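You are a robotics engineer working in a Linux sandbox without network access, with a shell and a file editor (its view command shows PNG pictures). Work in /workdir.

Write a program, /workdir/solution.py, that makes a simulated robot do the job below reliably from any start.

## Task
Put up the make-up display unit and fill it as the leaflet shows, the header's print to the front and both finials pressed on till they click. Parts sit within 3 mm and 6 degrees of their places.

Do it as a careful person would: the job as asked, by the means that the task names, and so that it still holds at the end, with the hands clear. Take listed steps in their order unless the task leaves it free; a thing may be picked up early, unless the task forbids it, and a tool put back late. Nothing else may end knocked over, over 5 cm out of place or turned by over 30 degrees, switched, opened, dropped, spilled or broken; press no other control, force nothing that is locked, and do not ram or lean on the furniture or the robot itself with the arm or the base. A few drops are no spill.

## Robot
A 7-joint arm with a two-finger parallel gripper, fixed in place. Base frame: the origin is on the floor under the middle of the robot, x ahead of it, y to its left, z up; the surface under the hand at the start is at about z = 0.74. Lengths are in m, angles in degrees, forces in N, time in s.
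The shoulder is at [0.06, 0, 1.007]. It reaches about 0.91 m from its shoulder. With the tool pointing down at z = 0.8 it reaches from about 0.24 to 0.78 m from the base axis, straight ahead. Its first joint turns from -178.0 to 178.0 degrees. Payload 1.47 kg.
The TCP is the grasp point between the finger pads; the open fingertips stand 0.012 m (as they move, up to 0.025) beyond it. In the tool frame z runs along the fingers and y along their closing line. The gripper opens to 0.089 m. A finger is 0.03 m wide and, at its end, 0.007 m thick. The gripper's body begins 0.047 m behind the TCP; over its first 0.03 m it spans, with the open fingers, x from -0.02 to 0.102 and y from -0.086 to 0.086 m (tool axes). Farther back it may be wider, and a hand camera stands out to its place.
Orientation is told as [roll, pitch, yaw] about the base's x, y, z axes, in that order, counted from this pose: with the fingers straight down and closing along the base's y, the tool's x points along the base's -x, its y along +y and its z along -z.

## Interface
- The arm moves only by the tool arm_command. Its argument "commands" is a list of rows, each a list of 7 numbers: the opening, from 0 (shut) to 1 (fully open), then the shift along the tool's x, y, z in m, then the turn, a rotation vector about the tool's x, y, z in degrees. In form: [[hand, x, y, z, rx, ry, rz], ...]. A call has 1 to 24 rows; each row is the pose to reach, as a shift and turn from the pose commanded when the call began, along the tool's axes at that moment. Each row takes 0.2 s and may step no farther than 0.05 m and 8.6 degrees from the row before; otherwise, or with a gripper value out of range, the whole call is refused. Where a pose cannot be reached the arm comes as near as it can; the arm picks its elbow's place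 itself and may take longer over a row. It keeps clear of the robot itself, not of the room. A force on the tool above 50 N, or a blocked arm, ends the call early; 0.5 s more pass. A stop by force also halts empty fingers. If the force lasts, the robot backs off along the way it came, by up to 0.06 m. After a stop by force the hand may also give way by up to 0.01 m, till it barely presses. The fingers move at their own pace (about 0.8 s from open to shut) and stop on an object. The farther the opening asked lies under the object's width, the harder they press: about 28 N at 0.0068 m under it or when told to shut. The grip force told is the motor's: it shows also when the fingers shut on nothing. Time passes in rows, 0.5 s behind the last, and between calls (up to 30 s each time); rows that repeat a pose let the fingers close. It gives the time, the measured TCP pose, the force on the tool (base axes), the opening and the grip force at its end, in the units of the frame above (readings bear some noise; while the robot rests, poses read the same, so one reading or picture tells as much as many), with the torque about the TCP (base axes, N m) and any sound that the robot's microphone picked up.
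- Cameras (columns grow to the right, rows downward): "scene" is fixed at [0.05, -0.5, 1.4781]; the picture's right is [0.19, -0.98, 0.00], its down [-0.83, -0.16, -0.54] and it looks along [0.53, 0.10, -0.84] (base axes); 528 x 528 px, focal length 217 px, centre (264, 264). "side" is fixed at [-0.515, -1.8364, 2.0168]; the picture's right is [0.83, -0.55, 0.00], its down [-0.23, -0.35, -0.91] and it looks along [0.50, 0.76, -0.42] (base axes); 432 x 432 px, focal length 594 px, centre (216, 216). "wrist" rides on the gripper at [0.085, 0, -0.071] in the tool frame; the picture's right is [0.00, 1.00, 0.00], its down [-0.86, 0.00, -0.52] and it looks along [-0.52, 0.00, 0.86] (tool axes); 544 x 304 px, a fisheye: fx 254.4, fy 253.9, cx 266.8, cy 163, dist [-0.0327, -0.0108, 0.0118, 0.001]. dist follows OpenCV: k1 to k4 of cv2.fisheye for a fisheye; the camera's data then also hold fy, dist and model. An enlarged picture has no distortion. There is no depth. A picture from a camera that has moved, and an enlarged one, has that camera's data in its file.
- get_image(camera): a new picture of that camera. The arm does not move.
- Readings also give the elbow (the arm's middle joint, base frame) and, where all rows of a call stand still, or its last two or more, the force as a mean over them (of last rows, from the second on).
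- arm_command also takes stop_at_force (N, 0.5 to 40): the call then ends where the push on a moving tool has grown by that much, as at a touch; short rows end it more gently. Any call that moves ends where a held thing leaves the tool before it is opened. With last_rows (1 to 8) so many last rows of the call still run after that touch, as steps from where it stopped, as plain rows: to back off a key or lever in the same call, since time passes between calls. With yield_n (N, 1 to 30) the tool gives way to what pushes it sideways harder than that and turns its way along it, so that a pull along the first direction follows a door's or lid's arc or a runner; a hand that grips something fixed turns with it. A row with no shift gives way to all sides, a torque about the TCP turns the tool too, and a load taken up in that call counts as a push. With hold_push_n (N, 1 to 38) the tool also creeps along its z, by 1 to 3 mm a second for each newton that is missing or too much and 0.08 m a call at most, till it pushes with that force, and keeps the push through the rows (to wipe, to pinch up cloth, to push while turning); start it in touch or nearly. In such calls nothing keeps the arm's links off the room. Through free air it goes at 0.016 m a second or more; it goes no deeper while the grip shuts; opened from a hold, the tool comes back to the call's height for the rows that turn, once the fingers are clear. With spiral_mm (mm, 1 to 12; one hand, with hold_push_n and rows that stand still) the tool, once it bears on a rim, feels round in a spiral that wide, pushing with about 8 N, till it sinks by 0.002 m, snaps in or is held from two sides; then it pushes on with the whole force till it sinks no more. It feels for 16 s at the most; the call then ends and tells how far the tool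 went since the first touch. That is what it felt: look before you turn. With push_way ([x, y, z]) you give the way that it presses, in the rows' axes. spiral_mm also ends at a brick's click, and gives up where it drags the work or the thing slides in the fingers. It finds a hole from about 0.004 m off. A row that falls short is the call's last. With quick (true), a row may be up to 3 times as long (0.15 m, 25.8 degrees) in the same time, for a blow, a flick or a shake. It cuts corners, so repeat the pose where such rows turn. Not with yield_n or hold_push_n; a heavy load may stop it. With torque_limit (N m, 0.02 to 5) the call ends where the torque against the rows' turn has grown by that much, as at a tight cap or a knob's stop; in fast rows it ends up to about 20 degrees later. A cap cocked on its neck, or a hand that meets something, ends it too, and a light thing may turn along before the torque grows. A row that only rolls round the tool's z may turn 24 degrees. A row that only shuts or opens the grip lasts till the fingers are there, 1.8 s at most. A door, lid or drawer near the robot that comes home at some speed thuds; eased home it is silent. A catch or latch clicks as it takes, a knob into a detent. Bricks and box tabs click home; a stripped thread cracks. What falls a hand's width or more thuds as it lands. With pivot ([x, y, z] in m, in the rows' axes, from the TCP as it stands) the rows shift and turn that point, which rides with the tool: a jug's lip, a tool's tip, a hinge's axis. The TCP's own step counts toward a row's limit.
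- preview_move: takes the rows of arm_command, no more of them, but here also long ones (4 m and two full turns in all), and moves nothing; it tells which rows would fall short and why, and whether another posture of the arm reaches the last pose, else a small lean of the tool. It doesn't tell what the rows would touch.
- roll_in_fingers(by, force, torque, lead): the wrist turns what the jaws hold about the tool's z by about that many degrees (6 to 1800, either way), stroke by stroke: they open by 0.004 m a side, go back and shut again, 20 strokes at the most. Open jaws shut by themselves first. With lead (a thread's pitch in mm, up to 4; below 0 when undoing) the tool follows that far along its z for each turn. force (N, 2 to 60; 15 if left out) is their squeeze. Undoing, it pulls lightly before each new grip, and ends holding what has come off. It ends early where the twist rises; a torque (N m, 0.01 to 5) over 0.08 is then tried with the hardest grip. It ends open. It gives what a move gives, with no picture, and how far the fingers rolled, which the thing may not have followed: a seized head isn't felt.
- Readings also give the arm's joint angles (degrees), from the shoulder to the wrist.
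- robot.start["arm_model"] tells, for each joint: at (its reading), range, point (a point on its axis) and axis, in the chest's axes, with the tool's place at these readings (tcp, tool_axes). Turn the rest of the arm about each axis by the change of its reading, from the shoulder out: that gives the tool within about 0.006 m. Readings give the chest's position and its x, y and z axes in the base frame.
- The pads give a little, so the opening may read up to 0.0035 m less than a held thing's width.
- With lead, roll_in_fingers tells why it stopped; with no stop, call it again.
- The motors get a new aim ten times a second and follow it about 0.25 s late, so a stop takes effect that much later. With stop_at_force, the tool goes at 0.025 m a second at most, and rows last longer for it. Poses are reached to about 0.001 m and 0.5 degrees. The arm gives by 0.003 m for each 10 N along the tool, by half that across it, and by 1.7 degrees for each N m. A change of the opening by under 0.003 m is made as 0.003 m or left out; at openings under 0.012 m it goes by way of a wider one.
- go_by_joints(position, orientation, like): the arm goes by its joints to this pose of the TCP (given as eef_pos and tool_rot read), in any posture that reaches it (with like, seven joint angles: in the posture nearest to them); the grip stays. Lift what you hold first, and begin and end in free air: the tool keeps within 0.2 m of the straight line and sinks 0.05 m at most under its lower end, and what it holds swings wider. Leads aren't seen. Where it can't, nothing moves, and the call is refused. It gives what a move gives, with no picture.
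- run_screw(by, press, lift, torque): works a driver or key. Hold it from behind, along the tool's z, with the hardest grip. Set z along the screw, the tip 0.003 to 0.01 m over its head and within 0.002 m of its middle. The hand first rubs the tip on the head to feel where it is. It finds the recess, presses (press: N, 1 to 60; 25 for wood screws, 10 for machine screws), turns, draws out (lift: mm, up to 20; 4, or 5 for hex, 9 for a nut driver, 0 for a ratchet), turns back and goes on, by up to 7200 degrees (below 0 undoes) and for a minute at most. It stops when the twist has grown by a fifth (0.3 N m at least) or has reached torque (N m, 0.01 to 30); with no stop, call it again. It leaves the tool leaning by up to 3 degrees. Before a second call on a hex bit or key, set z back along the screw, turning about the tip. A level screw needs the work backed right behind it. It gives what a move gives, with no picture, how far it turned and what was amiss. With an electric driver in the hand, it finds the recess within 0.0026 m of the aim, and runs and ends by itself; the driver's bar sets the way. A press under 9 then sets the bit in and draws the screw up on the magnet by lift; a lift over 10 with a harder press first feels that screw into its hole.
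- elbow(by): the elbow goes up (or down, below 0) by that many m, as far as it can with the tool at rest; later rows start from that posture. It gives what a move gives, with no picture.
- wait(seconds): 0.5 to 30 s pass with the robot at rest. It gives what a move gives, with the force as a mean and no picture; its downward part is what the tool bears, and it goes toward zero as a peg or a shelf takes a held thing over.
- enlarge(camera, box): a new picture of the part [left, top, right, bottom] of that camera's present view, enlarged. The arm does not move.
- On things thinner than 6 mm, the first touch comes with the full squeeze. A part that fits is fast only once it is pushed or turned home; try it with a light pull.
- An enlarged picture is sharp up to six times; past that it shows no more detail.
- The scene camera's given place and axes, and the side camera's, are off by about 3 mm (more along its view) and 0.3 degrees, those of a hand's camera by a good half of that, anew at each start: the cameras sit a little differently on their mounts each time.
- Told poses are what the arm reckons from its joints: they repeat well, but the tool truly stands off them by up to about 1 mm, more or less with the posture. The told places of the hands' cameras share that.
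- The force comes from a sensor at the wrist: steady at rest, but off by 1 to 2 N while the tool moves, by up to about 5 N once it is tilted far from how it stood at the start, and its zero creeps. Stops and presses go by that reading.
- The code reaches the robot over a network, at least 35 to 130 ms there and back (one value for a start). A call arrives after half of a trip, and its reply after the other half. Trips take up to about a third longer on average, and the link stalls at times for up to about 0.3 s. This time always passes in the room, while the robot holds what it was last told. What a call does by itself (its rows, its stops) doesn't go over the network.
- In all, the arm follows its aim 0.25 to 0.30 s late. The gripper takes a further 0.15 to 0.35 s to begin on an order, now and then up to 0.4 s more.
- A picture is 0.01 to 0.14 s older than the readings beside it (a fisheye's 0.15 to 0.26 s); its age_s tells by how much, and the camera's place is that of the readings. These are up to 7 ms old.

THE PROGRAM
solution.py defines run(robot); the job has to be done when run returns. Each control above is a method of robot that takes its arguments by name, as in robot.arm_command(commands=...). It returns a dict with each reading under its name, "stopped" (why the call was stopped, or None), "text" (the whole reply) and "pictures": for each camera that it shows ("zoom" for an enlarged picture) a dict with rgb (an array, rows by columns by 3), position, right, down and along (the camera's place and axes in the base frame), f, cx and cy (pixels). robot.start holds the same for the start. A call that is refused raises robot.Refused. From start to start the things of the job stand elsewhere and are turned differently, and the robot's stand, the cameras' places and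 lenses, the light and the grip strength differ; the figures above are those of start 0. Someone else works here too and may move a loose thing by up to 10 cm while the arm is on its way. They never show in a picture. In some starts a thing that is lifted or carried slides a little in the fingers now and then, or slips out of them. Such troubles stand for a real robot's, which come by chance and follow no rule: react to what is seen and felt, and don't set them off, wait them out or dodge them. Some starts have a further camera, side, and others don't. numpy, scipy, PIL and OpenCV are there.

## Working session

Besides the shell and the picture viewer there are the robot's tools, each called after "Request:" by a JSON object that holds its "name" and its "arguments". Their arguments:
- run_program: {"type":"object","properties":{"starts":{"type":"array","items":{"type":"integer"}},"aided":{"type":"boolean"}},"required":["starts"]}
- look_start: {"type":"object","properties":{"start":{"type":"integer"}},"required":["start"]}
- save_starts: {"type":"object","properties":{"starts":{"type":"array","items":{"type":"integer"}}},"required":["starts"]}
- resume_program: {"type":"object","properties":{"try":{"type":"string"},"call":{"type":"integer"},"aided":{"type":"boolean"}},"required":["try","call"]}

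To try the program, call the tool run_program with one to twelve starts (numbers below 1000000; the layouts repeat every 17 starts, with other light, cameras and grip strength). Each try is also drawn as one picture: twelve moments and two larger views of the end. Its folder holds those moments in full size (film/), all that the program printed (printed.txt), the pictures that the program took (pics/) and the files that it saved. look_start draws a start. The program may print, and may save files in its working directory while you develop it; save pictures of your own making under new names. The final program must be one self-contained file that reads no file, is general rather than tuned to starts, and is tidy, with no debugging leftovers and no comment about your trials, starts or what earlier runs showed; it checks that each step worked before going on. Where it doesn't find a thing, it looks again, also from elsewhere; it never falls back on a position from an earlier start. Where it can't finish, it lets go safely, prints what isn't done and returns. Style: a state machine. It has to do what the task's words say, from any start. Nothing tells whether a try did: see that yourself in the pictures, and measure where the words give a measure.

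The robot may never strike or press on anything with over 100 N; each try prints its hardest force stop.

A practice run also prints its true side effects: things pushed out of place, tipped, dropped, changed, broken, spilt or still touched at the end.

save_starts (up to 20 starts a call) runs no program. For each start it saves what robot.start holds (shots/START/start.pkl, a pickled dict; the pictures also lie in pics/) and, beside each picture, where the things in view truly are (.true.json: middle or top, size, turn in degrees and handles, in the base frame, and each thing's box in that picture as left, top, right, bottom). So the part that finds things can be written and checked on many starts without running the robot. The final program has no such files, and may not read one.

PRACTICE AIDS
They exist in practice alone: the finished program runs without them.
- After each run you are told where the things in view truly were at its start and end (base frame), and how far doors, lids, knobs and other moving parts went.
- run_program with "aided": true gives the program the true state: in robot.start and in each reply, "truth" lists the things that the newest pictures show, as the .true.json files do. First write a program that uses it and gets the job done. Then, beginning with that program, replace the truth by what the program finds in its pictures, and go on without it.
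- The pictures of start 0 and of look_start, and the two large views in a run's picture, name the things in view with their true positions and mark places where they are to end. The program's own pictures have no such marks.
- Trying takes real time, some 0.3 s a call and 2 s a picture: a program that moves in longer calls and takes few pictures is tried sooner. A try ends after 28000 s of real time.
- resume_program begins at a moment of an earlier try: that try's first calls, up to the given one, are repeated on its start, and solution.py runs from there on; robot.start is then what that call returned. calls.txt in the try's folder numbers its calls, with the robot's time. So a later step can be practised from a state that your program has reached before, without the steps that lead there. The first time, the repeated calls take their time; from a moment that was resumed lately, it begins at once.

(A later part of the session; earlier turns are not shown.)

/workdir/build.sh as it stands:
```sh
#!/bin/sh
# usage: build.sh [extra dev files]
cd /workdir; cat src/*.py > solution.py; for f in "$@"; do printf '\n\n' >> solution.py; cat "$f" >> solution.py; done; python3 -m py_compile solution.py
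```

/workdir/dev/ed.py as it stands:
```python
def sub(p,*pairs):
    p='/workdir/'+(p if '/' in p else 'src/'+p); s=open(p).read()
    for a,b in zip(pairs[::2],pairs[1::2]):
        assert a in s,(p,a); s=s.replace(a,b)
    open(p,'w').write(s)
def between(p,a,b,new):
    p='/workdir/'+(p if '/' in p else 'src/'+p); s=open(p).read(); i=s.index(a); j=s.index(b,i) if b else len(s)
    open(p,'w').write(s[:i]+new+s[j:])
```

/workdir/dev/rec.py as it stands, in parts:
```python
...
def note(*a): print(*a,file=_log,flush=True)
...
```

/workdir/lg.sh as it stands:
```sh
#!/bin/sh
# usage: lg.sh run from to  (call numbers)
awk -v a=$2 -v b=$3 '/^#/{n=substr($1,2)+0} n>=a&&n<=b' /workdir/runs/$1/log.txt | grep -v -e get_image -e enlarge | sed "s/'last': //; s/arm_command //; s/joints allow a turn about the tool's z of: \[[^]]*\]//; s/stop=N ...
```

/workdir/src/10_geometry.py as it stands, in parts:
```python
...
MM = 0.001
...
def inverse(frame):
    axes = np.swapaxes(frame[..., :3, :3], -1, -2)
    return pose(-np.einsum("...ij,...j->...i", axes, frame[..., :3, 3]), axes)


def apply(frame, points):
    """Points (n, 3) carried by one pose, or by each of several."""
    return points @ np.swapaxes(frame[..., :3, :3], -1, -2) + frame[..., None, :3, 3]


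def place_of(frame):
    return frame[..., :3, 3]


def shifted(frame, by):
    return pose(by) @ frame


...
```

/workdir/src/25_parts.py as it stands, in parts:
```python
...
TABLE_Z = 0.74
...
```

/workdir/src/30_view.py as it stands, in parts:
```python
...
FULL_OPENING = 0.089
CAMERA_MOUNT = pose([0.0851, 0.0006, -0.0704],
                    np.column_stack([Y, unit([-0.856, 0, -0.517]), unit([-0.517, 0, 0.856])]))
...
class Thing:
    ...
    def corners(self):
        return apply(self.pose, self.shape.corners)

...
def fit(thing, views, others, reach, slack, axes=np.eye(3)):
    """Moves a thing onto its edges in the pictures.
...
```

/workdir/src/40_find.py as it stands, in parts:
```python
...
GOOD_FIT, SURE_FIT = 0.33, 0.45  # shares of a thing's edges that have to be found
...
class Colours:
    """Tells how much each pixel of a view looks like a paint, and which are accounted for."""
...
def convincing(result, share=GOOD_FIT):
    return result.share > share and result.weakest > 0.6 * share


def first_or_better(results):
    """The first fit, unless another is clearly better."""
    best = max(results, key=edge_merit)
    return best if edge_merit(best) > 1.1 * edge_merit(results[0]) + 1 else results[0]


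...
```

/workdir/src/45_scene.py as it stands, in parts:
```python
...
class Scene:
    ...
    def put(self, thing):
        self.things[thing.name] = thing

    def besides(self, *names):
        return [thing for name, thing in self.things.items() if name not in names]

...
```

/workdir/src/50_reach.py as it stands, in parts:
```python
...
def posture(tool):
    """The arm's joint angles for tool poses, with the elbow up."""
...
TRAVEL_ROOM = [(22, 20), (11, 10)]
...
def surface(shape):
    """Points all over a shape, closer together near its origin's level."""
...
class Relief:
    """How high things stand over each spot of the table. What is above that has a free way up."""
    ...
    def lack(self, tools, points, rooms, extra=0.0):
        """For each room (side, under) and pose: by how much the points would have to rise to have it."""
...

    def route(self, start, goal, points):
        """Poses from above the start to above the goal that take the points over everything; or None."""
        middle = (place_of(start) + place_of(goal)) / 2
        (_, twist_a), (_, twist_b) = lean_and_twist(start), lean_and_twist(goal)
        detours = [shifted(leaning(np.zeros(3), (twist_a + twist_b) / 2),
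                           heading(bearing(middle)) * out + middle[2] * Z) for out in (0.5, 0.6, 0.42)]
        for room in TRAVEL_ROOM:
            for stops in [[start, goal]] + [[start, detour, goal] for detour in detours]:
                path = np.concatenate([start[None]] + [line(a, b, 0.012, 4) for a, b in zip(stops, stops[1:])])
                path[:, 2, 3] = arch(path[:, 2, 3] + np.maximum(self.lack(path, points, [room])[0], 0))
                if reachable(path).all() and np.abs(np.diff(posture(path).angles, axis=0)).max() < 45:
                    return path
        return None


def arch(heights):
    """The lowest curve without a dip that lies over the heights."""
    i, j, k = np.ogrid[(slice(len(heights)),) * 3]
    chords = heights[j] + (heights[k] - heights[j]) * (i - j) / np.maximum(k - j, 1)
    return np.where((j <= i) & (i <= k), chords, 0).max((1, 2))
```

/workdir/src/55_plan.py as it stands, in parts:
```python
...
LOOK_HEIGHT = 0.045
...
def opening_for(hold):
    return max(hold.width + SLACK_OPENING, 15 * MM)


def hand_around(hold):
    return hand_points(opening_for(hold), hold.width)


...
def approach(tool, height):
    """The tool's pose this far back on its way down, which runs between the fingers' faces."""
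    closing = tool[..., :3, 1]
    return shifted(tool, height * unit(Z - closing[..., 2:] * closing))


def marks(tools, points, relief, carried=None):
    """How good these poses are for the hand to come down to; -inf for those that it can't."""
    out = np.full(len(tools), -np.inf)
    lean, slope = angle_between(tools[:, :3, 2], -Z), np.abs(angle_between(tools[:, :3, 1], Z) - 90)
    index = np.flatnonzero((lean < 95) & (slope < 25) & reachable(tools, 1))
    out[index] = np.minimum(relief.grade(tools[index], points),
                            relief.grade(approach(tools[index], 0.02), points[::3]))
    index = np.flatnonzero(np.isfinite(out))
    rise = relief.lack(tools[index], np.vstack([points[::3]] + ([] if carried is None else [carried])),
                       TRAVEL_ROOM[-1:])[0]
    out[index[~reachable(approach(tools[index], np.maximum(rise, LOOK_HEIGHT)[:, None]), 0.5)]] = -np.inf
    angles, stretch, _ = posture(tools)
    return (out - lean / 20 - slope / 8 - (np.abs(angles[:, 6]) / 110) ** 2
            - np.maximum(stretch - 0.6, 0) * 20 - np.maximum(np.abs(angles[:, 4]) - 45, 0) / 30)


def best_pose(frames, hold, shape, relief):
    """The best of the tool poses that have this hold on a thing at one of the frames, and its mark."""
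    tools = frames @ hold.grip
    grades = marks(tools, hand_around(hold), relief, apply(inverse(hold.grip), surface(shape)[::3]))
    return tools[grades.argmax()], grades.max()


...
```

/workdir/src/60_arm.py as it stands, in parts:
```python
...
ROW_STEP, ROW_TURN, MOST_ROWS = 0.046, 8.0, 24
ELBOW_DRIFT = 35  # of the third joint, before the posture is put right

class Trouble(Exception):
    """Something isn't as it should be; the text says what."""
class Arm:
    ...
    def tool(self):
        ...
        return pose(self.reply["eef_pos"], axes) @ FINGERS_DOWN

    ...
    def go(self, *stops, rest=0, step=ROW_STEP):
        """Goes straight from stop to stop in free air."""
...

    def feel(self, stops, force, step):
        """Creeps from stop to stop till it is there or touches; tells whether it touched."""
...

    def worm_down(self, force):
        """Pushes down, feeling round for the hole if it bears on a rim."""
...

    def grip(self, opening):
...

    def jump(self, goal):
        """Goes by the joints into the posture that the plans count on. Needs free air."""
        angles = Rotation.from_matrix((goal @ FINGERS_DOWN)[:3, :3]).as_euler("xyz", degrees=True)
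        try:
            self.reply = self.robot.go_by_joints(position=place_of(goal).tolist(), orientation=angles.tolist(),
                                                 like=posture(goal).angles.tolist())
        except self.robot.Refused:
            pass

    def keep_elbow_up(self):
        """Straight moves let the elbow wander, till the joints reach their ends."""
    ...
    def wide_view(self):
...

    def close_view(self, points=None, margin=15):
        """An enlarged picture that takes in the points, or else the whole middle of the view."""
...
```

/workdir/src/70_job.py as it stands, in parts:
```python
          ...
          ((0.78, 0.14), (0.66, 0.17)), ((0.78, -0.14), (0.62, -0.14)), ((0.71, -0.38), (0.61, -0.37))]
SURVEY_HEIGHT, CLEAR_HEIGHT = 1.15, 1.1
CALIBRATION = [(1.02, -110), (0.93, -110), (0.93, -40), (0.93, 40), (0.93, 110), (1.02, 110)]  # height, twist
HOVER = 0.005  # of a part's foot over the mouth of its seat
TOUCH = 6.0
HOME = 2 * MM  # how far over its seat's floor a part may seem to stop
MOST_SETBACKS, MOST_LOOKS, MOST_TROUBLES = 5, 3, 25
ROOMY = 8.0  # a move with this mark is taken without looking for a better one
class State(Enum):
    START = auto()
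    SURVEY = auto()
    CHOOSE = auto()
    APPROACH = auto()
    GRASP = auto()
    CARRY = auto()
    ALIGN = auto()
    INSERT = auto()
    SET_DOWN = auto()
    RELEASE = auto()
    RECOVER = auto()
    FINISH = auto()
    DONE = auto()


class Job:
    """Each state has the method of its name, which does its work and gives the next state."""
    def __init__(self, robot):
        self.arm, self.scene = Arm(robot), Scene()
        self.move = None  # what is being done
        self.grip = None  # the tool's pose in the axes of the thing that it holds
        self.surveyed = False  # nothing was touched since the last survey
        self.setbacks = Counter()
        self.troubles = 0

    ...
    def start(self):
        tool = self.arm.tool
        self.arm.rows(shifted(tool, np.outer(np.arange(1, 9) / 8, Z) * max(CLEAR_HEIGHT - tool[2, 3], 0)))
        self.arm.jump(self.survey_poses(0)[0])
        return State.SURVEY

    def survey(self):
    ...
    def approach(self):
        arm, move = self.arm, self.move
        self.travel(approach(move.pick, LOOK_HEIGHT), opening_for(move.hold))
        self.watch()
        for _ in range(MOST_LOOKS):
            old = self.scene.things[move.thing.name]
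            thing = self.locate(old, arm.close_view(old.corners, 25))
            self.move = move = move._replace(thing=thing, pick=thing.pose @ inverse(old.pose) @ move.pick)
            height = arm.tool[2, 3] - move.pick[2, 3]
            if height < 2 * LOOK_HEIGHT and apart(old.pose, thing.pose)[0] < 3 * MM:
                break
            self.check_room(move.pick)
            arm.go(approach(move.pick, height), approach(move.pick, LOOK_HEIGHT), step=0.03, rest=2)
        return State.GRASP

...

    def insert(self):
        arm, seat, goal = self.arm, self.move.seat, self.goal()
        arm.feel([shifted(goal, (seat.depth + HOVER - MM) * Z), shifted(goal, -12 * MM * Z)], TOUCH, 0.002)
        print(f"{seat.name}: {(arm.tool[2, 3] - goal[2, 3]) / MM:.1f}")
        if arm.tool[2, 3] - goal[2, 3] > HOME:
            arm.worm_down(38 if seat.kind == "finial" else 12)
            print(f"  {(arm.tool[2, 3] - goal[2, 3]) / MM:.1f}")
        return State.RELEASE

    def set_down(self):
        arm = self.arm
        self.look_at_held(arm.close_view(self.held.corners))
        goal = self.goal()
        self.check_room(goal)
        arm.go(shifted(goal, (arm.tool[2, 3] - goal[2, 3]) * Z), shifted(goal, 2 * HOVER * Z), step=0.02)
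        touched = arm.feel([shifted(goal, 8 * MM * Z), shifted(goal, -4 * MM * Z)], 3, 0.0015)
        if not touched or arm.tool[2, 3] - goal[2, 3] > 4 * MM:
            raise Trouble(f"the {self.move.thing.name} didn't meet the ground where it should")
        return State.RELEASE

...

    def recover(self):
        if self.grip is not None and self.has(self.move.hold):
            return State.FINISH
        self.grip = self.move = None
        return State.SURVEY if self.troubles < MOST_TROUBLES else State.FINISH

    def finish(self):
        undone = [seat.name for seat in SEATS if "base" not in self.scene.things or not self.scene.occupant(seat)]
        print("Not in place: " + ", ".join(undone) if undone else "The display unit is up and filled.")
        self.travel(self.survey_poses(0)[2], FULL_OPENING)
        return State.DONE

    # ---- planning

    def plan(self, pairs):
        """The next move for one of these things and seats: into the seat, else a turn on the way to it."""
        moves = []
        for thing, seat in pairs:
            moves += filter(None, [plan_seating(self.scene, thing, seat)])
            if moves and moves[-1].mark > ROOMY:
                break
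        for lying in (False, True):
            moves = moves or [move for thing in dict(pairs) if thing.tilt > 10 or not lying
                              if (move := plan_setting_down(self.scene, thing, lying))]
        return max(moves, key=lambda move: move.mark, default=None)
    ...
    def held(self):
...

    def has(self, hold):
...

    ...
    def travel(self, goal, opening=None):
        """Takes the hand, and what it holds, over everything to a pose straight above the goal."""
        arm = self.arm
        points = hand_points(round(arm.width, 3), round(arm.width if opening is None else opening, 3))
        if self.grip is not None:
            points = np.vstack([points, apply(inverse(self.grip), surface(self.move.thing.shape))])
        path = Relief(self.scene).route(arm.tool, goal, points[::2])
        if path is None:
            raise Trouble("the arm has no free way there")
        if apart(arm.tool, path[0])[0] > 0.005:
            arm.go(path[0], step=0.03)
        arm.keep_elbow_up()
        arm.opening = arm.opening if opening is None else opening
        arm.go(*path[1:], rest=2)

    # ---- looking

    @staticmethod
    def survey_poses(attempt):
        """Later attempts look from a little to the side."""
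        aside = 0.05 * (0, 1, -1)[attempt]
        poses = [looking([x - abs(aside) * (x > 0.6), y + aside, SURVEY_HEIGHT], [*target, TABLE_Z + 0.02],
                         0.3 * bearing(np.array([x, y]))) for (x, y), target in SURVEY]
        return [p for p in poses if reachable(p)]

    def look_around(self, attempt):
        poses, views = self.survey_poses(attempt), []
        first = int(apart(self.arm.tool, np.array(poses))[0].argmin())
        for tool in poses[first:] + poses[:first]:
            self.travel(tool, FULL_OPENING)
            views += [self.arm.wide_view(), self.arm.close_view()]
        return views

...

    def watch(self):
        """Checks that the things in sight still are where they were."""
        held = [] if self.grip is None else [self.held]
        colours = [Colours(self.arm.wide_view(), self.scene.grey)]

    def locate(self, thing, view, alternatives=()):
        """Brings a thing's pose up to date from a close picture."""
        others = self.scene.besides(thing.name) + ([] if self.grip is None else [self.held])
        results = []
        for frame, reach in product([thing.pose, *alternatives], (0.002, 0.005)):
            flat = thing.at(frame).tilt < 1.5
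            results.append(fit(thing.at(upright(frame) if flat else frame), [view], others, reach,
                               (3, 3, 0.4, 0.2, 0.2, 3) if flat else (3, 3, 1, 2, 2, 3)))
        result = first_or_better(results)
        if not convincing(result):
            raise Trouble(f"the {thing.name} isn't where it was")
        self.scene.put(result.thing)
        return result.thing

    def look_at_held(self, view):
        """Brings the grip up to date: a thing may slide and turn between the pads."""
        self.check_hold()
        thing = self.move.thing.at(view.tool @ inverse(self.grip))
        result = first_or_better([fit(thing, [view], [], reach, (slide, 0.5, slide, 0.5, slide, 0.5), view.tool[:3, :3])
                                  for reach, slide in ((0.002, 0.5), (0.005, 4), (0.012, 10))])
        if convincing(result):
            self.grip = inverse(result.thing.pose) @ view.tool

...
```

```bash
cd /workdir && python3 - <<'E'
exec(open('dev/ed.py').read())
sub('60_arm.py','ELBOW_DRIFT = 35','ELBOW_DRIFT = 20',
'''        """Goes by the joints into the posture that the plans count on. Needs free air."""''',
'''        """Goes by the joints into the posture that the plans count on, if it may. Needs free air."""''',
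'''        except self.robot.Refused:
            pass
''','''        except self.robot.Refused:
            return False
        return not self.reply["stopped"]
''')
sub('70_job.py','''        self.arm.jump(self.survey_poses(0)[0])
        return State.SURVEY
''','''        return State.SURVEY
''','''            self.travel(tool, FULL_OPENING)
            views +=''','''            self.fly(tool)
            views +=''','''    # ---- looking
''','''    def fly(self, goal):
        """Takes the empty hand to a pose high over the table."""
        arm = self.arm
        if not (arm.tool[2, 3] > OVER_ALL and arm.width > 0.08 and arm.jump(goal)):
            self.travel(goal, FULL_OPENING)

    # ---- looking
''','SURVEY_HEIGHT, CLEAR_HEIGHT = 1.15, 1.1','SURVEY_HEIGHT, CLEAR_HEIGHT, OVER_ALL = 1.15, 1.1, 1.05')
E
python3 - <<'E'
import os; os.chdir('/workdir')
exec(open('dev/common.py').read())
for a in range(3):
    for p in Job.survey_poses(a): print(a,(place_of(p)).round(3),posture(p).angles.round(0))
E
./build.sh dev/rec.py dev/trace.py; ls runs | tail -3
```

```text
0 [ 0.445 -0.411  1.043] [-54.  -2.  -0. 118.  38.  42. -64.]
0 [ 0.392 -0.195  1.043] [-37. -41.  -0. 152.  27.  41. -45.]
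0 [ 0.514 -0.048  1.046] [ -7. -26.  -0. 141.   5.  34.  -9.]
0 [0.399 0.166 1.044] [ 32. -43.   0. 153. -22.  41.  38.]
0 [0.445 0.407 1.043] [ 54.  -1.   0. 116. -38.  45.  63.]
0 [0.624 0.413 1.049] [ 43.  31.   0.  71. -28.  62.  40.]
0 [0.715 0.145 1.061] [12. 28.  0. 68.  3. 69.  8.]
0 [ 0.707 -0.137  1.067] [-12.  33.  -0.  57.   0.  81.  -9.]
0 [ 0.649 -0.372  1.058] [-34.  35.  -0.  58.   7.  72. -27.]
1 [ 0.445 -0.375  1.042] [-48. -10.  -0. 128.  35.  31. -63.]
1 [ 0.514 -0.012  1.046] [  1. -26.   0. 141. -13.  34.   9.]
1 [0.399 0.203 1.045] [ 42. -35.   0. 145. -32.  50.  50.]
1 [0.445 0.444 1.046] [ 59.   8.   0. 103. -39.  57.  61.]
1 [0.587 0.451 1.049] [ 51.  31.   0.  72. -40.  65.  48.]
1 [0.676 0.184 1.054] [19. 17.  0. 87. -9. 56. 19.]
1 [ 0.667 -0.099  1.06 ] [-7. 14. -0. 90. -8. 60. -2.]
1 [ 0.611 -0.334  1.051] [-32.  14.  -0.  95.   6.  46. -28.]
2 [ 0.445 -0.448  1.045] [-59.   7.  -0. 105.  38.  53. -63.]
2 [ 0.392 -0.231  1.045] [-46. -32.  -0. 143.  35.  50. -55.]
2 [ 0.514 -0.085  1.047] [-15. -23.  -0. 138.  21.  38. -25.]
2 [0.445 0.371 1.042] [ 49.  -9.   0. 127. -36.  34.  62.]
2 [0.588 0.376 1.043] [ 41.  13.   0. 101. -36.  40.  51.]
2 [0.676 0.108 1.055] [ 7. 12.  0. 96. 13. 50.  0.]
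2 [ 0.667 -0.176  1.06 ] [-20.  20.  -0.  79.  11.  68. -19.]
2 [ 0.611 -0.409  1.053] [-42.  31.  -0.  66.  20.  68. -37.]
011_start0
012_start0
013_start0
```

```bash
cd /workdir && sed -i 's/1.15, 1.1, 1.05/1.15, 1.1, 1.035/' src/70_job.py && ./build.sh dev/rec.py dev/trace.py
```

```text
(no output)
```

Request:
{"name": "run_program", "arguments": {"starts": [0], "aided": true}}

```text
start 0: the program ran to its end; ended at 344 s after 234 calls; force stops 0; side effects: none; picture: runs/014_start0/film.png
truly, at the start (base frame, m): tester unit base middle [0.548, -0.119, 0.763], turned -90.0 degrees; lipstick rail middle [0.617, 0.318, 0.764], turned 66.0 degrees; beige tester lipstick middle [0.444, 0.26, 0.785], turned 124.0 degrees; pink tester lipstick middle [0.585, 0.185, 0.785], turned 177.0 degrees; orange tester lipstick middle [0.518, 0.307, 0.785], turned -139.0 degrees; red tester lipstick middle [0.539, 0.21, 0.785], turned -128.0 degrees; purple tester lipstick middle [0.462, 0.144, 0.785], turned 50.0 degrees; brown tester lipstick middle [0.592, 0.112, 0.785], turned 152.0 degrees; pink shadow pot middle [0.425, -0.375, 0.757], turned 96.0 degrees; gold shadow pot middle [0.483, -0.292, 0.76], turned 172.0 degrees; teal shadow pot middle [0.396, -0.493, 0.752], turned -161.0 degrees; purple shadow pot middle [0.487, -0.38, 0.76], turned -89.0 degrees; light foundation bottle middle [0.613, -0.452, 0.792], turned 150.0 degrees; dark foundation bottle middle [0.54, -0.398, 0.792], turned 50.0 degrees; grooved post middle [0.576, -0.313, 0.818], turned -89.0 degrees; grooved post middle [0.579, -0.513, 0.818], turned -89.0 degrees
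truly, at the end (base frame, m): tester unit base middle [0.548, -0.119, 0.763], turned -90.0 degrees; lipstick rail middle [0.544, -0.119, 0.769], turned -90.0 degrees; beige tester lipstick middle [0.545, -0.05, 0.798], turned 89.0 degrees; pink tester lipstick middle [0.545, -0.077, 0.798], turned 89.0 degrees; orange tester lipstick middle [0.545, -0.105, 0.798], turned 90.0 degrees; red tester lipstick middle [0.545, -0.133, 0.798], turned 90.0 degrees; purple tester lipstick middle [0.544, -0.162, 0.798], turned -91.0 degrees; brown tester lipstick middle [0.544, -0.189, 0.798], turned 89.0 degrees; pink shadow pot middle [0.485, -0.028, 0.766], turned 97.0 degrees; gold shadow pot middle [0.484, -0.088, 0.766], turned -105.0 degrees; teal shadow pot middle [0.396, -0.493, 0.752], turned -161.0 degrees; purple shadow pot middle [0.487, -0.38, 0.76], turned -89.0 degrees; light foundation bottle middle [0.545, -0.01, 0.797], turned 143.0 degrees; dark foundation bottle middle [0.544, -0.23, 0.797], turned 7.0 degrees; grooved post middle [0.576, -0.313, 0.818], turned -89.0 degrees; grooved post middle [0.579, -0.513, 0.818], turned -89.0 degrees
rail: -0.4
beige lipstick: 0.6
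pink lipstick: 0.6
orange lipstick: 1.5
red lipstick: 1.7
purple lipstick: 0.6
brown lipstick: 1.0
light bottle: 0.3
dark bottle: 0.9
pink pot: 0.3
align: the base isn't where it was
Not in place: gold pot, teal pot, purple pot, left post, right post, header, left finial, right finial
```

```bash
cd /workdir && grep -n -e '^== ' -e TROUBLE runs/014_start0/log.txt | tail -14; ./lg.sh 014_start0 218 240 230; ls runs/014_start0/dbg | tail -8
```

```text
358:== approach after #202 pink pot
364:== grasp after #206 pink pot
368:== carry after #209 pink pot
372:== align after #212 pink pot
380:== insert after #215 pink pot
382:== release after #216 pink pot
387:== choose after #219 pink pot
389:== approach after #219 gold pot
394:== grasp after #222 gold pot
398:== carry after #225 gold pot
403:== align after #229 gold pot
411:!! TROUBLE the base isn't where it was
412:== recover after #232 gold pot
413:== finish after #232 gold pot
#218 {'n': 5, [0.5169, 0.0013, 0.0001, -0.03, 0.0, -0.0, 0.0]} -> t325.4 p[0.4832, -0.0279, 0.8252] r[0.1, 2.5, 179.7] F[-0.5, -0.1, -0.1] w0.0456 q[-8, 4, 4, 140, 0, 34, -3]  | mF: [-0.48, -0.08, 0.01] 
   locate pink pot [484.7 -27.9 752.6] tilt 0.0 yaw -90.2 moved [ 0.  -0.2  0. ] share 0.87/0.88/40
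== choose after #219 pink pot
   plan gold pot -> gold pot mark 10.5 lean 0 w 0.037 grip [ 0.  0. 37.] q7 39/4 cpu 0.3
== approach after #219 gold pot
#220 {'n': 13, [0.5169, 0.0032, 0.2639, -0.0041, -1.5157, -2.2076, 73.4461]} -> t329.1 p[0.4856, -0.2922, 0.8303] r[0.0, 0.0, 106.4] F[-0.3, 0.0, -0.1] w0.0456 q[-22, 19, -13, 116, 6, 45, 35]  | mF: [-0.08, -0.41, -0.31] 
   locate gold pot [ 483.7 -291.   747.7] tilt 0.0 yaw -133.8 moved [-1.1  0.8 -0. ] share 0.83/0.83/53
== grasp after #222 gold pot
#223 {'n': 2, [0.5169, -0.0017, 0.0015, 0.0225, 0.0158, -0.0018, 0.1601]} -> t330.4 p[0.4841, -0.2909, 0.8077] r[0.0, 0.1, 106.5] F[0.0, -0.2, 0.2] w0.0456 q[-23, 22, -12, 118, 7, 41, 34]  | 
#224 {'stop_at_force': 6.0, 'n': 5, [0.5169, -0.0, 0.0004, 0.0229, 0.0156, -0.1017, 0.2601]} -> t332.0 p[0.4835, -0.2905, 0.7844] r[0.0, 0.0, 106.0] F[-0.1, -0.1, 0.1] w0.0456 q[-23, 24, -12, 118, 8, 38, 34]  | 
#225 {'n': 1, [0.0, 0.0, -0.0, 0.0, 0.0, 0.0, 0.0]} -> t333.7 p[0.4834, -0.2904, 0.7846] r[0.0, 0.1, 106.0] F[-0.3, 0.0, 0.3] w0.0368 q[-23, 24, -12, 118, 8, 38, 34]  | mF: [-0.19, -0.02, 0.19] 
== carry after #225 gold pot
#226 {'n': 4, [0.0, 0.0, 0.0, -0.025, 0.0, 0.0, 0.0]} -> t335.1 p[0.4831, -0.2908, 0.8095] r[0.0, 0.1, 106.0] F[-0.2, -0.2, -0.4] w0.0368 q[-22, 21, -13, 118, 7, 42, 35]  | 
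#227 {'n': 1, [0.0, 0.0, 0.0, -0.0105, 0.0, 0.0, 0.0]} -> t336.0 p[0.4835, -0.2909, 0.8202] r[0.0, 0.1, 106.0] F[-0.1, 0.1, -0.3] w0.0368 q[-22, 20, -13, 118, 6, 43, 35]  | 
#228 {'n': 11, [0.0, -0.1951, -0.0555, -0.0018, 0.0519, -0.0895, -58.4254]} -> t338.9 p[0.483, -0.0879, 0.822] r[0.0, -0.2, 164.2] F[-0.4, -0.1, -0.1] w0.0368 q[-11, 7, -1, 136, 0, 38, 4]  | mF: [-0.21, 0.01, -0.18] 
== align after #229 gold pot
   held foot shift [-0.15 -0.09  0.32] turn [ 0.04 -0.05 -0.  ] share 0.83/0.84/35
   locate base [ 547.4 -119.   739.2] tilt 0.0 yaw -90.6 moved [ 0.1 -0.1 -0.1] share 0.73/0.75/12
#231 {'n': 4, [0.0, 0.0006, 0.0003, 0.0169, 0.0002, 0.0002, -0.2255]} -> t340.6 p[0.4834, -0.0887, 0.8049] r[0.0, -0.2, 164.7] F[-0.3, 0.0, -0.3] w0.0368 q[-11, 9, -1, 136, 0, 35, 3]  | mF: [-0.18, -0.02, -0.22] 
   held foot shift [-0.01  0.02  0.02] turn [-0.01  0.03  0.  ] share 0.51/0.37/35
   locate base [ 547.4 -119.   739.2] tilt 0.0 yaw -90.6 moved [0. 0. 0.] share 0.00/0.00/0
!! TROUBLE the base isn't where it was
== recover after #232 gold pot
== finish after #232 gold pot
#233 {'n': 1, [0.0, -0.0001, -0.0, -0.0168, -0.0, 0.0, -0.0]} -> t341.6 p[0.4829, -0.0884, 0.8216] r[0.0, -0.2, 164.7] F[-0.4, -0.1, -0.5] w0.0368 q[-11, 7, -1, 136, 0, 38, 4]  | 
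#234 {'n': 8, [1.0, 0.0183, -0.0467, -0.2242, 3.7102, 31.179, -13.4099]} -> t343.8 p[0.5142, -0.0484, 1.0464] r[0.1, 31.1, 178.3] F[-0.2, 0.1, 0.2] w0.0888 q[-7, -26, 0, 141, 5, 34, -8]  | mF: [-0.29, 0.13, 0.69] 
0222_grasp.pkl
0225_carry.pkl
0229_align.pkl
0230_base.jpg
0232_base.jpg
0232_finish.pkl
0232_recover.pkl
survey1.pk
```

```bash
cd /workdir && python3 -c "
import cv2,numpy as np
d='runs/014_start0/dbg/'
ims=[cv2.resize(cv2.imread(d+f),(520,520)) for f in ('0230_base.jpg','0232_base.jpg')]
cv2.imwrite('v/a.png',np.hstack(ims))"; ls runs/014_start0/pics | tail -4; cat runs/014_start0/pics/$(ls runs/014_start0/pics | grep json | tail -1) | head -c 600
```

```text
262_zoom.json
262_zoom.png
264_zoom.json
264_zoom.png
{"position": [0.5653, -0.1116, 0.8752], "right": [-0.2641, -0.9645, 0.0018], "down": [-0.8237, 0.2265, 0.5197], "along": [-0.5017, 0.1356, -0.8544], "f": 965.5, "cx": 284.0, "cy": 87.9, "age_s": 0.223}
```

View /workdir/v/a.png

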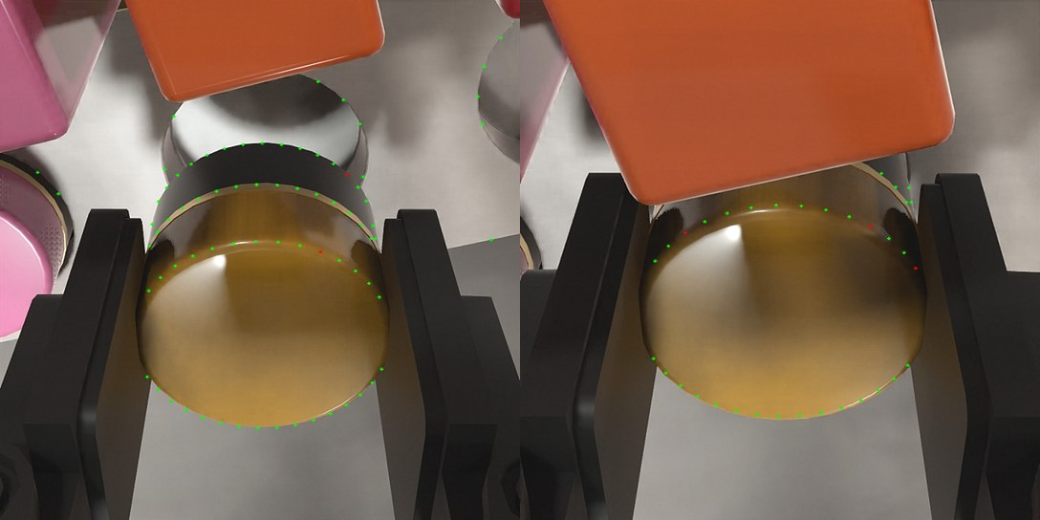

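```bash
cd /workdir && python3 - <<'E'
exec(open('dev/ed.py').read())
# sight line in the marks
sub('55_plan.py','''def marks(tools, points, relief, carried=None):
    """How good these poses are for the hand to come down to; -inf for those that it can't."""''',
'''def marks(tools, points, carried, relief):
    """How good these poses are for the hand, and the points that it carries, to come down to; -inf if it can't."""''',
'''    rise = relief.lack(tools[index], np.vstack([points[::3]] + ([] if carried is None else [carried])),
                       TRAVEL_ROOM[-1:])[0]
''','''    sight = np.linspace(place_of(CAMERA_MOUNT), carried.mean(0), 40)[:-8]
    out[index] -= 1.5 * (relief.lack(tools[index], sight, [(7, -10)])[0] > 0)
    rise = relief.lack(tools[index], np.vstack([points[::3], carried]), TRAVEL_ROOM[-1:])[0]
''','marks(tools, hand_around(hold), relief, apply(inverse(hold.grip), surface(shape)[::3]))','marks(tools, hand_around(hold), apply(inverse(hold.grip), surface(shape)[::3]), relief)')
sub('50_reach.py','''    def route(self, start, goal, points):
        """Poses from above the start to above the goal that take the points over everything; or None."""
''','''    def route(self, start, goal, points, floor):
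        """Poses from above the start to above the goal that take the points over everything; or None.

        Where the arm's reach allows it, they also keep over the floor.
        """
''','''        for room in TRAVEL_ROOM:
''','''        for room, level in zip(TRAVEL_ROOM[:1] + TRAVEL_ROOM, (floor, TABLE_Z, TABLE_Z)):
''','''                path[:, 2, 3] = arch(path[:, 2, 3] + np.maximum(self.lack(path, points, [room])[0], 0))
''','''                rise = np.maximum(self.lack(path, points, [room])[0], level - apply(path, points)[..., 2].min(-1))
                path[:, 2, 3] = arch(path[:, 2, 3] + np.maximum(rise, 0))
''')
sub('70_job.py','''        path = Relief(self.scene).route(arm.tool, goal, points[::2])
''','''        path = Relief(self.scene).route(arm.tool, goal, points[::2], OVER_LOOSE if self.grip is None else TABLE_Z)
''','HOME = 2 * MM','HOME = 3.5 * MM',
'CALIBRATION = [','OVER_LOOSE = TABLE_Z + 0.105  # the empty hand passes over loose things wherever they may have been put\nCALIBRATION = [',
'''    RECOVER = auto()
''','''    RECOVER = auto()
    PUT_BACK = auto()
''','''        self.setbacks = Counter()
''','''        self.setbacks, self.alarms = Counter(), Counter()  # by the things' names
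''','''        self.travel(approach(move.pick, LOOK_HEIGHT), opening_for(move.hold))
        self.watch()
''','''        self.travel(approach(move.pick, LOOK_HEIGHT), opening_for(move.hold))
        self.watch(0.4)
''','''        self.watch()
        return State.ALIGN''','''        self.watch(0.2)
        return State.ALIGN''')
between('70_job.py','    def insert(self):','    def set_down(self):','''    def insert(self):
        arm, seat, goal = self.arm, self.move.seat, self.goal()
        hover = shifted(goal, (seat.depth + HOVER) * Z)
        arm.feel([shifted(hover, -MM * Z), shifted(goal, -HOME * Z)], TOUCH, 0.002)
        print(f"{seat.name}: {(arm.tool[2, 3] - goal[2, 3]) / MM:.1f}")
        if arm.tool[2, 3] - goal[2, 3] > HOME or seat.kind == "finial":
            arm.worm_down(38 if seat.kind == "finial" else 12)
            print(f"  {(arm.tool[2, 3] - goal[2, 3]) / MM:.1f}")
        if arm.tool[2, 3] - goal[2, 3] < HOME:
            return State.RELEASE
        self.setbacks[self.move.thing.name] += 1
        if self.setbacks[self.move.thing.name] % 3 == 0:
            raise Trouble(f"the {self.move.thing.name} doesn't go into its seat")
        arm.go(shifted(arm.tool, (hover[2, 3] + HOVER - arm.tool[2, 3]) * Z), step=0.008, rest=2)
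        return State.ALIGN

''')
between('70_job.py','    def recover(self):','    def finish(self):','''    def recover(self):
        if self.grip is not None and self.has(self.move.hold):
            return State.PUT_BACK
        self.grip = self.move = None
        return State.SURVEY if self.troubles < MOST_TROUBLES else State.FINISH

    def put_back(self):
        """Returns the held thing to where it was taken; if that fails, it is lowered where it is."""
        arm, move = self.arm, self.move
        try:
            self.travel(shifted(move.pick, 0.03 * Z))
            self.look_at_held(arm.close_view(self.held.corners))
            back = move.thing.pose @ self.grip
            arm.go(shifted(back, (arm.tool[2, 3] - back[2, 3]) * Z), shifted(back, 0.03 * Z), step=0.02)
        except (Trouble, arm.robot.Refused) as trouble:
            print(f"put_back: {trouble}")
        if self.has(move.hold):
            arm.feel([shifted(arm.tool, (TABLE_Z - self.held.corners[:, 2].min() - HOME) * Z)], 3, 0.002)
            self.scene.put(self.held)
        self.grip = None
        arm.grip(opening_for(move.hold))
        return State.RECOVER

''')
between('70_job.py','    def watch(self):','    def locate(self','''    def watch(self, radius):
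        """Checks that the things in sight around the hand still are where they were."""
        view = self.arm.wide_view()
        colours = [Colours(view, self.scene.grey)]
        for thing in self.scene.besides():
            if (thing.kind == "leaflet" or self.alarms[thing.name] >= MOST_ALARMS
                    or np.linalg.norm(thing.middle - place_of(view.tool)) > radius):
                continue
            others = self.hiding(thing)
            share, seen = paint_seen(thing, colours, others)
            if seen > 0.15 and share < 0.12:
                result = fit(thing, [view], others, 0.002, (1, 1, 1, 1, 1, 1))
                if result.amount > 15 and result.share < GOOD_FIT:
                    self.alarms[thing.name] += 1
                    raise Trouble(f"the {thing.name} isn't where it was")

    def hiding(self, thing):
        """All that may stand between the camera and a thing."""
        return [t for t in self.scene.besides() + ([] if self.grip is None else [self.held]) if t.name != thing.name]

''')
sub('70_job.py','''        others = self.scene.besides(thing.name) + ([] if self.grip is None else [self.held])
        results = []
''','''        others, results = self.hiding(thing), []
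''','''        result = first_or_better(results)
        if not convincing(result):
''','''        result = first_or_better(results)
        if results[0].amount < IN_SIGHT:
            return thing
        if not convincing(result):
''','''        """Brings a thing's pose up to date from a close picture."""''','''        """Brings a thing's pose up to date from a close picture, unless that shows too little of it."""''',
'''        result = first_or_better([fit(thing, [view], [], reach, (slide, 0.5, slide, 0.5, slide, 0.5), view.tool[:3, :3])
                                  for reach, slide in ((0.002, 0.5), (0.005, 4), (0.012, 10))])
        if convincing(result):''','''        result = first_or_better([
            fit(thing, [view], self.hiding(thing), reach, (slide, 0.5, slide, 0.5, slide, 0.5), view.tool[:3, :3])
            for reach, slide in ((0.002, 0.5), (0.005, 4), (0.012, 10))])
        if convincing(result) and result.amount > IN_SIGHT:''',
'MOST_SETBACKS, MOST_LOOKS, MOST_TROUBLES = 5, 3, 25','IN_SIGHT = 8  # the least amount of a thing\'s edges that tells its pose\nMOST_SETBACKS, MOST_LOOKS, MOST_ALARMS, MOST_TROUBLES = 7, 3, 2, 25')
open('dev/trace.py','a').write('''_ps=paint_seen
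_watch=Job.watch
def watch(self,radius):
    global paint_seen
    out=[]
    def ps(t,c,o):
        r=_ps(t,c,o)
        if r[1]>0.15 and r[0]<0.3:
            f=fit(t,[c[0].view],o,0.002,(1,)*6); out.append(f'{t.name} {r[0]:.2f}/{r[1]:.2f} e{f.share:.2f}/{f.amount:.0f}')
        return r
    paint_seen=ps
    try: _watch(self,radius)
    finally:
        paint_seen=_ps
        if out: note('   watch low:','; '.join(out))
Job.watch=watch
''')
E
./build.sh dev/rec.py dev/trace.py; cat dev/common.py | head -60; cat dev/simplan.py dev/plan.py
```

```text
import pickle,glob,os,sys,time,json
_g=globals()
for f in sorted(glob.glob('/workdir/src/*.py')): exec(compile(open(f).read(),f,'exec'),_g)
np.set_printoptions(precision=4,suppress=True,linewidth=200)
def overlay(view,things,others=(),scale=1,reach=None):
    im=cv2.resize(view.rgb,None,fx=scale,fy=scale,interpolation=cv2.INTER_CUBIC).copy()
    for t in things:
        idx=visible_outline(view,t,[o for o in list(things)+list(others) if o is not t])
        if not len(idx): continue
        m=match_edges(view,t,idx,reach or 0.001)
        for p,w,s,o,px in zip(view.project(m.points),m.weight,m.strength,m.offsets,m.pixel):
            good=s>0.3 and abs(o)<max(0.0006,px)
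            cv2.circle(im,tuple(int(round(x*16)) for x in (p+0.5)*scale-0.5),int(12*max(1,scale*0.7)),(0,255,0) if good else (255,0,0),-1,cv2.LINE_AA,4)
    return im
def sheet(ims,path,cols=3):
    H=max(i.shape[0] for i in ims); W=max(i.shape[1] for i in ims); rows=-(-len(ims)//cols)
    M=np.zeros((H*rows,W*min(cols,len(ims)),3),np.uint8)
    for j,i in enumerate(ims): M[H*(j//cols):H*(j//cols)+i.shape[0],W*(j%cols):W*(j%cols)+i.shape[1]]=i
    cv2.imwrite(path,M[...,::-1])
def load_survey(s,kinds='z',mount=None):
    f=sorted(glob.glob(f'/workdir/runs/00[78]_start{s}/out.pkl'))[-1]
    o=pickle.load(open(f,'rb'))[0]
    tr={}
    for c in o.values():
        for t in c['truth'] or []: tr[(t['name'],tuple(t['centre']))]=t
    return [View(o[f'{k}{j}'],0.0888,CAMERA_MOUNT if mount is None else mount) for k in kinds for j in range(8)],list(tr.values())
def truth_things(tr):
    out=[]
    for t in tr:
        n=t['name']; kind={'tester unit base':'base','lipstick rail':'rail','grooved post':'post'}.get(n,n.split()[-1]); paint=n.split()[0] if kind in('lipstick','pot','bottle') else None
        sh=SHAPES[kind]; th=Thing(n,sh,pose(t['centre'])@turn([0,0,t['yaw']])@pose([0,0,-sh.height/2]),paint); th.t=t; out.append(th)
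    return out
exec(open('/workdir/dev/plan.py').read().split("if __name__")[0])
class R: start={}
for s in map(int,sys.argv[1].split(',')):
    j=Job(R()); j.scene=sc=load_scene(s); j.surveyed=True; t0=time.time(); out=[]; tool=Job.survey_poses(0)[2]
    for _ in range(40):
        j.surveyed=True
        if j.choose() is not State.APPROACH: break
        m=j.move; up=approach(m.pick,LOOK_HEIGHT); pts=hand_around(m.hold)
        r1=Relief(sc).route(tool,up,pts[::2]); del sc.things[m.thing.name]
        r2=Relief(sc).route(shifted(m.pick,0.025*Z),shifted(m.place,((m.seat.depth if m.seat else 0)+HOVER)*Z),np.vstack([pts,apply(inverse(m.hold.grip),surface(m.thing.shape))])[::2])
        sc.put(m.thing.at(m.place@inverse(m.hold.grip))); tool=shifted(m.place,0.04*Z)
        if not m.seat: j.setbacks[m.thing.name]+=1
        if m.mark<float(os.environ.get('M',6)) or not m.seat or r1 is None or r2 is None or m.hold.lean: out.append(f"{m.thing.name}{'' if m.seat else '>down' if sc.things[m.thing.name].tilt>45 else '>up'} m{m.mark:.1f} l{m.hold.lean}"+' NOROUTE1'*(r1 is None)+' NOROUTE2'*(r2 is None))
    print(s,'%.0fs'%(time.time()-t0),'UNDONE',[x.name for x in SEATS if not sc.occupant(x)],'; '.join(out),flush=True)
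exec(open('/workdir/dev/common.py').read())
def load_scene(s):
    th,table,heap=pickle.load(open(f'/workdir/v/scene{s}.pkl','rb')); sc=Scene(); sc.table,sc.heap=table,heap
    for n,(k,P,paint,h) in th.items(): sc.put(Thing(n,HOLDER_MAT if h else SHAPES[k],P,paint))
    return sc
def relief_pic(sc):
    h=Relief(sc).grown(0); return cv2.applyColorMap(np.clip((h[::-1,::-1]-.74)/.15*255,0,255).astype(np.uint8),cv2.COLORMAP_TURBO)[::2,::2,::-1]
if __name__=='__main__':
    t0=time.time(); print({k:len(holds(k)) for k in PURCHASES},len(hand_points(0.03,0.02)),time.time()-t0)
    sheet([relief_pic(load_scene(s)) for s in (0,4,5,8)],'/workdir/v/a.png',2)
```

Request:
{"name": "run_program", "arguments": {"starts": [0], "aided": true}}

```text
start 0: the program ran to its end; ended at 639 s after 441 calls; force stops 0; side effects: none; picture: runs/015_start0/film.png
truly, at the start (base frame, m): tester unit base middle [0.548, -0.119, 0.763], turned -90.0 degrees; lipstick rail middle [0.617, 0.318, 0.764], turned 66.0 degrees; beige tester lipstick middle [0.444, 0.26, 0.785], turned 124.0 degrees; pink tester lipstick middle [0.585, 0.185, 0.785], turned 177.0 degrees; orange tester lipstick middle [0.518, 0.307, 0.785], turned -139.0 degrees; red tester lipstick middle [0.539, 0.21, 0.785], turned -128.0 degrees; purple tester lipstick middle [0.462, 0.144, 0.785], turned 50.0 degrees; brown tester lipstick middle [0.592, 0.112, 0.785], turned 152.0 degrees; pink shadow pot middle [0.425, -0.375, 0.757], turned 96.0 degrees; gold shadow pot middle [0.483, -0.292, 0.76], turned 172.0 degrees; teal shadow pot middle [0.396, -0.493, 0.752], turned -161.0 degrees; purple shadow pot middle [0.487, -0.38, 0.76], turned -89.0 degrees; light foundation bottle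 middle [0.613, -0.452, 0.792], turned 150.0 degrees; dark foundation bottle middle [0.54, -0.398, 0.792], turned 50.0 degrees; grooved post middle [0.576, -0.313, 0.818], turned -89.0 degrees; grooved post middle [0.579, -0.513, 0.818], turned -89.0 degrees
truly, at the end (base frame, m): tester unit base middle [0.547, -0.12, 0.763], turned -90.0 degrees; lipstick rail middle [0.543, -0.12, 0.769], turned -90.0 degrees; beige tester lipstick middle [0.543, -0.049, 0.798], turned 90.0 degrees; pink tester lipstick middle [0.543, -0.078, 0.798], turned 89.0 degrees; orange tester lipstick middle [0.542, -0.106, 0.798], turned 90.0 degrees; red tester lipstick middle [0.543, -0.134, 0.798], turned 90.0 degrees; purple tester lipstick middle [0.542, -0.162, 0.798], turned -90.0 degrees; brown tester lipstick middle [0.542, -0.189, 0.798], turned 0.0 degrees; pink shadow pot middle [0.485, -0.029, 0.766], turned 96.0 degrees; gold shadow pot middle [0.484, -0.09, 0.766], turned -139.0 degrees; teal shadow pot middle [0.483, -0.15, 0.766], turned 99.0 degrees; purple shadow pot middle [0.483, -0.21, 0.766], turned -43.0 degrees; light foundation bottle middle [0.544, -0.009, 0.797], turned 135.0 degrees; dark foundation bottle middle [0.542, -0.23, 0.797], turned 7.0 degrees; grooved post middle [0.616, -0.015, 0.823], turned -90.0 degrees; grooved post middle [0.615, -0.225, 0.823], turned -90.0 degrees
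rail: 9.3
  -0.6
beige lipstick: 0.3
pink lipstick: 1.1
orange lipstick: 1.1
red lipstick: 0.9
purple lipstick: 0.9
brown lipstick: 1.3
light bottle: 0.9
dark bottle: 0.5
pink pot: 1.1
gold pot: 0.2
teal pot: -0.1
purple pot: 0.2
light bottle: 0.3
left post: -0.2
right post: -0.4
header: -1.6
left finial: 2.2
  2.1
release: the arm didn't get where it should (it fell short)
right finial: 1.7
  1.5
release: the arm didn't get where it should (it fell short)
The display unit is up and filled.
```

```bash
cd /workdir && grep -n -e TROUBLE -e 'watch low' -e 'plan ' -e '== survey' -e click -e sound runs/015_start0/log.txt | cut -c1-200; grep -n '== approach.*header' runs/015_start0/log.txt
```

```text
3:== survey after #1 
72:   plan rail -> rail mark 11.1 lean 0 w 0.035 grip [ 0.  0. 38.] q7 -28/77 cpu 0.4
105:   plan beige lipstick -> beige lipstick mark 13.1 lean 0 w 0.019 grip [ 0.  0. 67.] q7 0/-5 cpu 0.4
136:   plan pink lipstick -> pink lipstick mark 10.7 lean 0 w 0.019 grip [ 0.  0. 67.] q7 23/81 cpu 0.3
167:   plan orange lipstick -> orange lipstick mark 9.5 lean 15 w 0.019 grip [-0. 14. 62.] q7 -3/59 cpu 0.4
198:   plan red lipstick -> red lipstick mark 9.5 lean 15 w 0.019 grip [-0. 14. 62.] q7 -24/56 cpu 0.4
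229:   plan purple lipstick -> purple lipstick mark 9.0 lean 15 w 0.019 grip [-0. 10. 62.] q7 -23/54 cpu 0.4
260:   plan brown lipstick -> brown lipstick mark 9.0 lean 15 w 0.019 grip [-0. 10. 62.] q7 -28/52 cpu 0.4
295:   plan light bottle -> light bottle mark 9.1 lean 15 w 0.022600000000000002 grip [  0. -14.  83.] q7 8/84 cpu 0.8
300:   watch low: light bottle 0.21/0.21 e0.76/82
328:   plan dark bottle -> dark bottle mark 12.8 lean 0 w 0.022600000000000002 grip [ 0.  0. 88.] q7 -6/50 cpu 0.6
360:   plan pink pot -> pink pot mark 10.6 lean 0 w 0.037 grip [ 0.  0. 39.] q7 -82/-4 cpu 0.4
378:   watch low: red lipstick 0.29/0.20 e0.80/27
395:   plan gold pot -> gold pot mark 9.0 lean 0 w 0.037 grip [ 0.  0. 37.] q7 31/3 cpu 0.3
427:   plan teal pot -> teal pot mark 9.2 lean 0 w 0.037 grip [ 0.  0. 37.] q7 -6/131 cpu 0.3
432:   watch low: purple lipstick 0.25/0.17 e0.58/27
460:   plan purple pot -> purple pot mark 10.5 lean 0 w 0.037 grip [ 0.  0. 37.] q7 5/-26 cpu 0.2
491:   plan light bottle -> light bottle mark 12.1 lean 0 w 0.022600000000000002 grip [ 0.  0. 88.] q7 74/74 cpu 0.7
523:   plan left post -> left post mark 13.0 lean 0 w 0.022 grip [  0.   0. 130.] q7 -32/-1 cpu 0.6
553:   plan right post -> right post mark 8.8 lean 15 w 0.022 grip [  0. -10. 133.] q7 -55/-31 cpu 0.4
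557:   watch low: purple lipstick 0.27/0.22 e0.70/29
584:   plan header -> header mark 9.7 lean 0 w 0.004 grip [-40.   0.  93.] q7 57/82 cpu 0.5
620:   plan left finial -> left finial mark 11.9 lean 0 w 0.0245 grip [ 0.  0. 28.] q7 -7/-1 cpu 0.3
625:   watch low: gold pot 0.15/0.83 e0.74/39; teal pot 0.07/0.73 e0.72/40; purple pot 0.00/0.60 e0.62/38
639:   watch low: orange lipstick 0.23/0.55 e0.59/37; red lipstick 0.28/0.54 e0.61/34; header 0.00/0.73 e0.82/92
654:!! TROUBLE the arm didn't get where it should (it fell short)
656:== survey after #365 
709:   plan right finial -> right finial mark 11.9 lean 0 w 0.0245 grip [ 0.  0. 28.] q7 -2/-6 cpu 0.2
727:   watch low: header 0.00/0.66 e0.93/86
742:!! TROUBLE the arm didn't get where it should (it fell short)
744:== survey after #412 
585:== approach after #326 header
```

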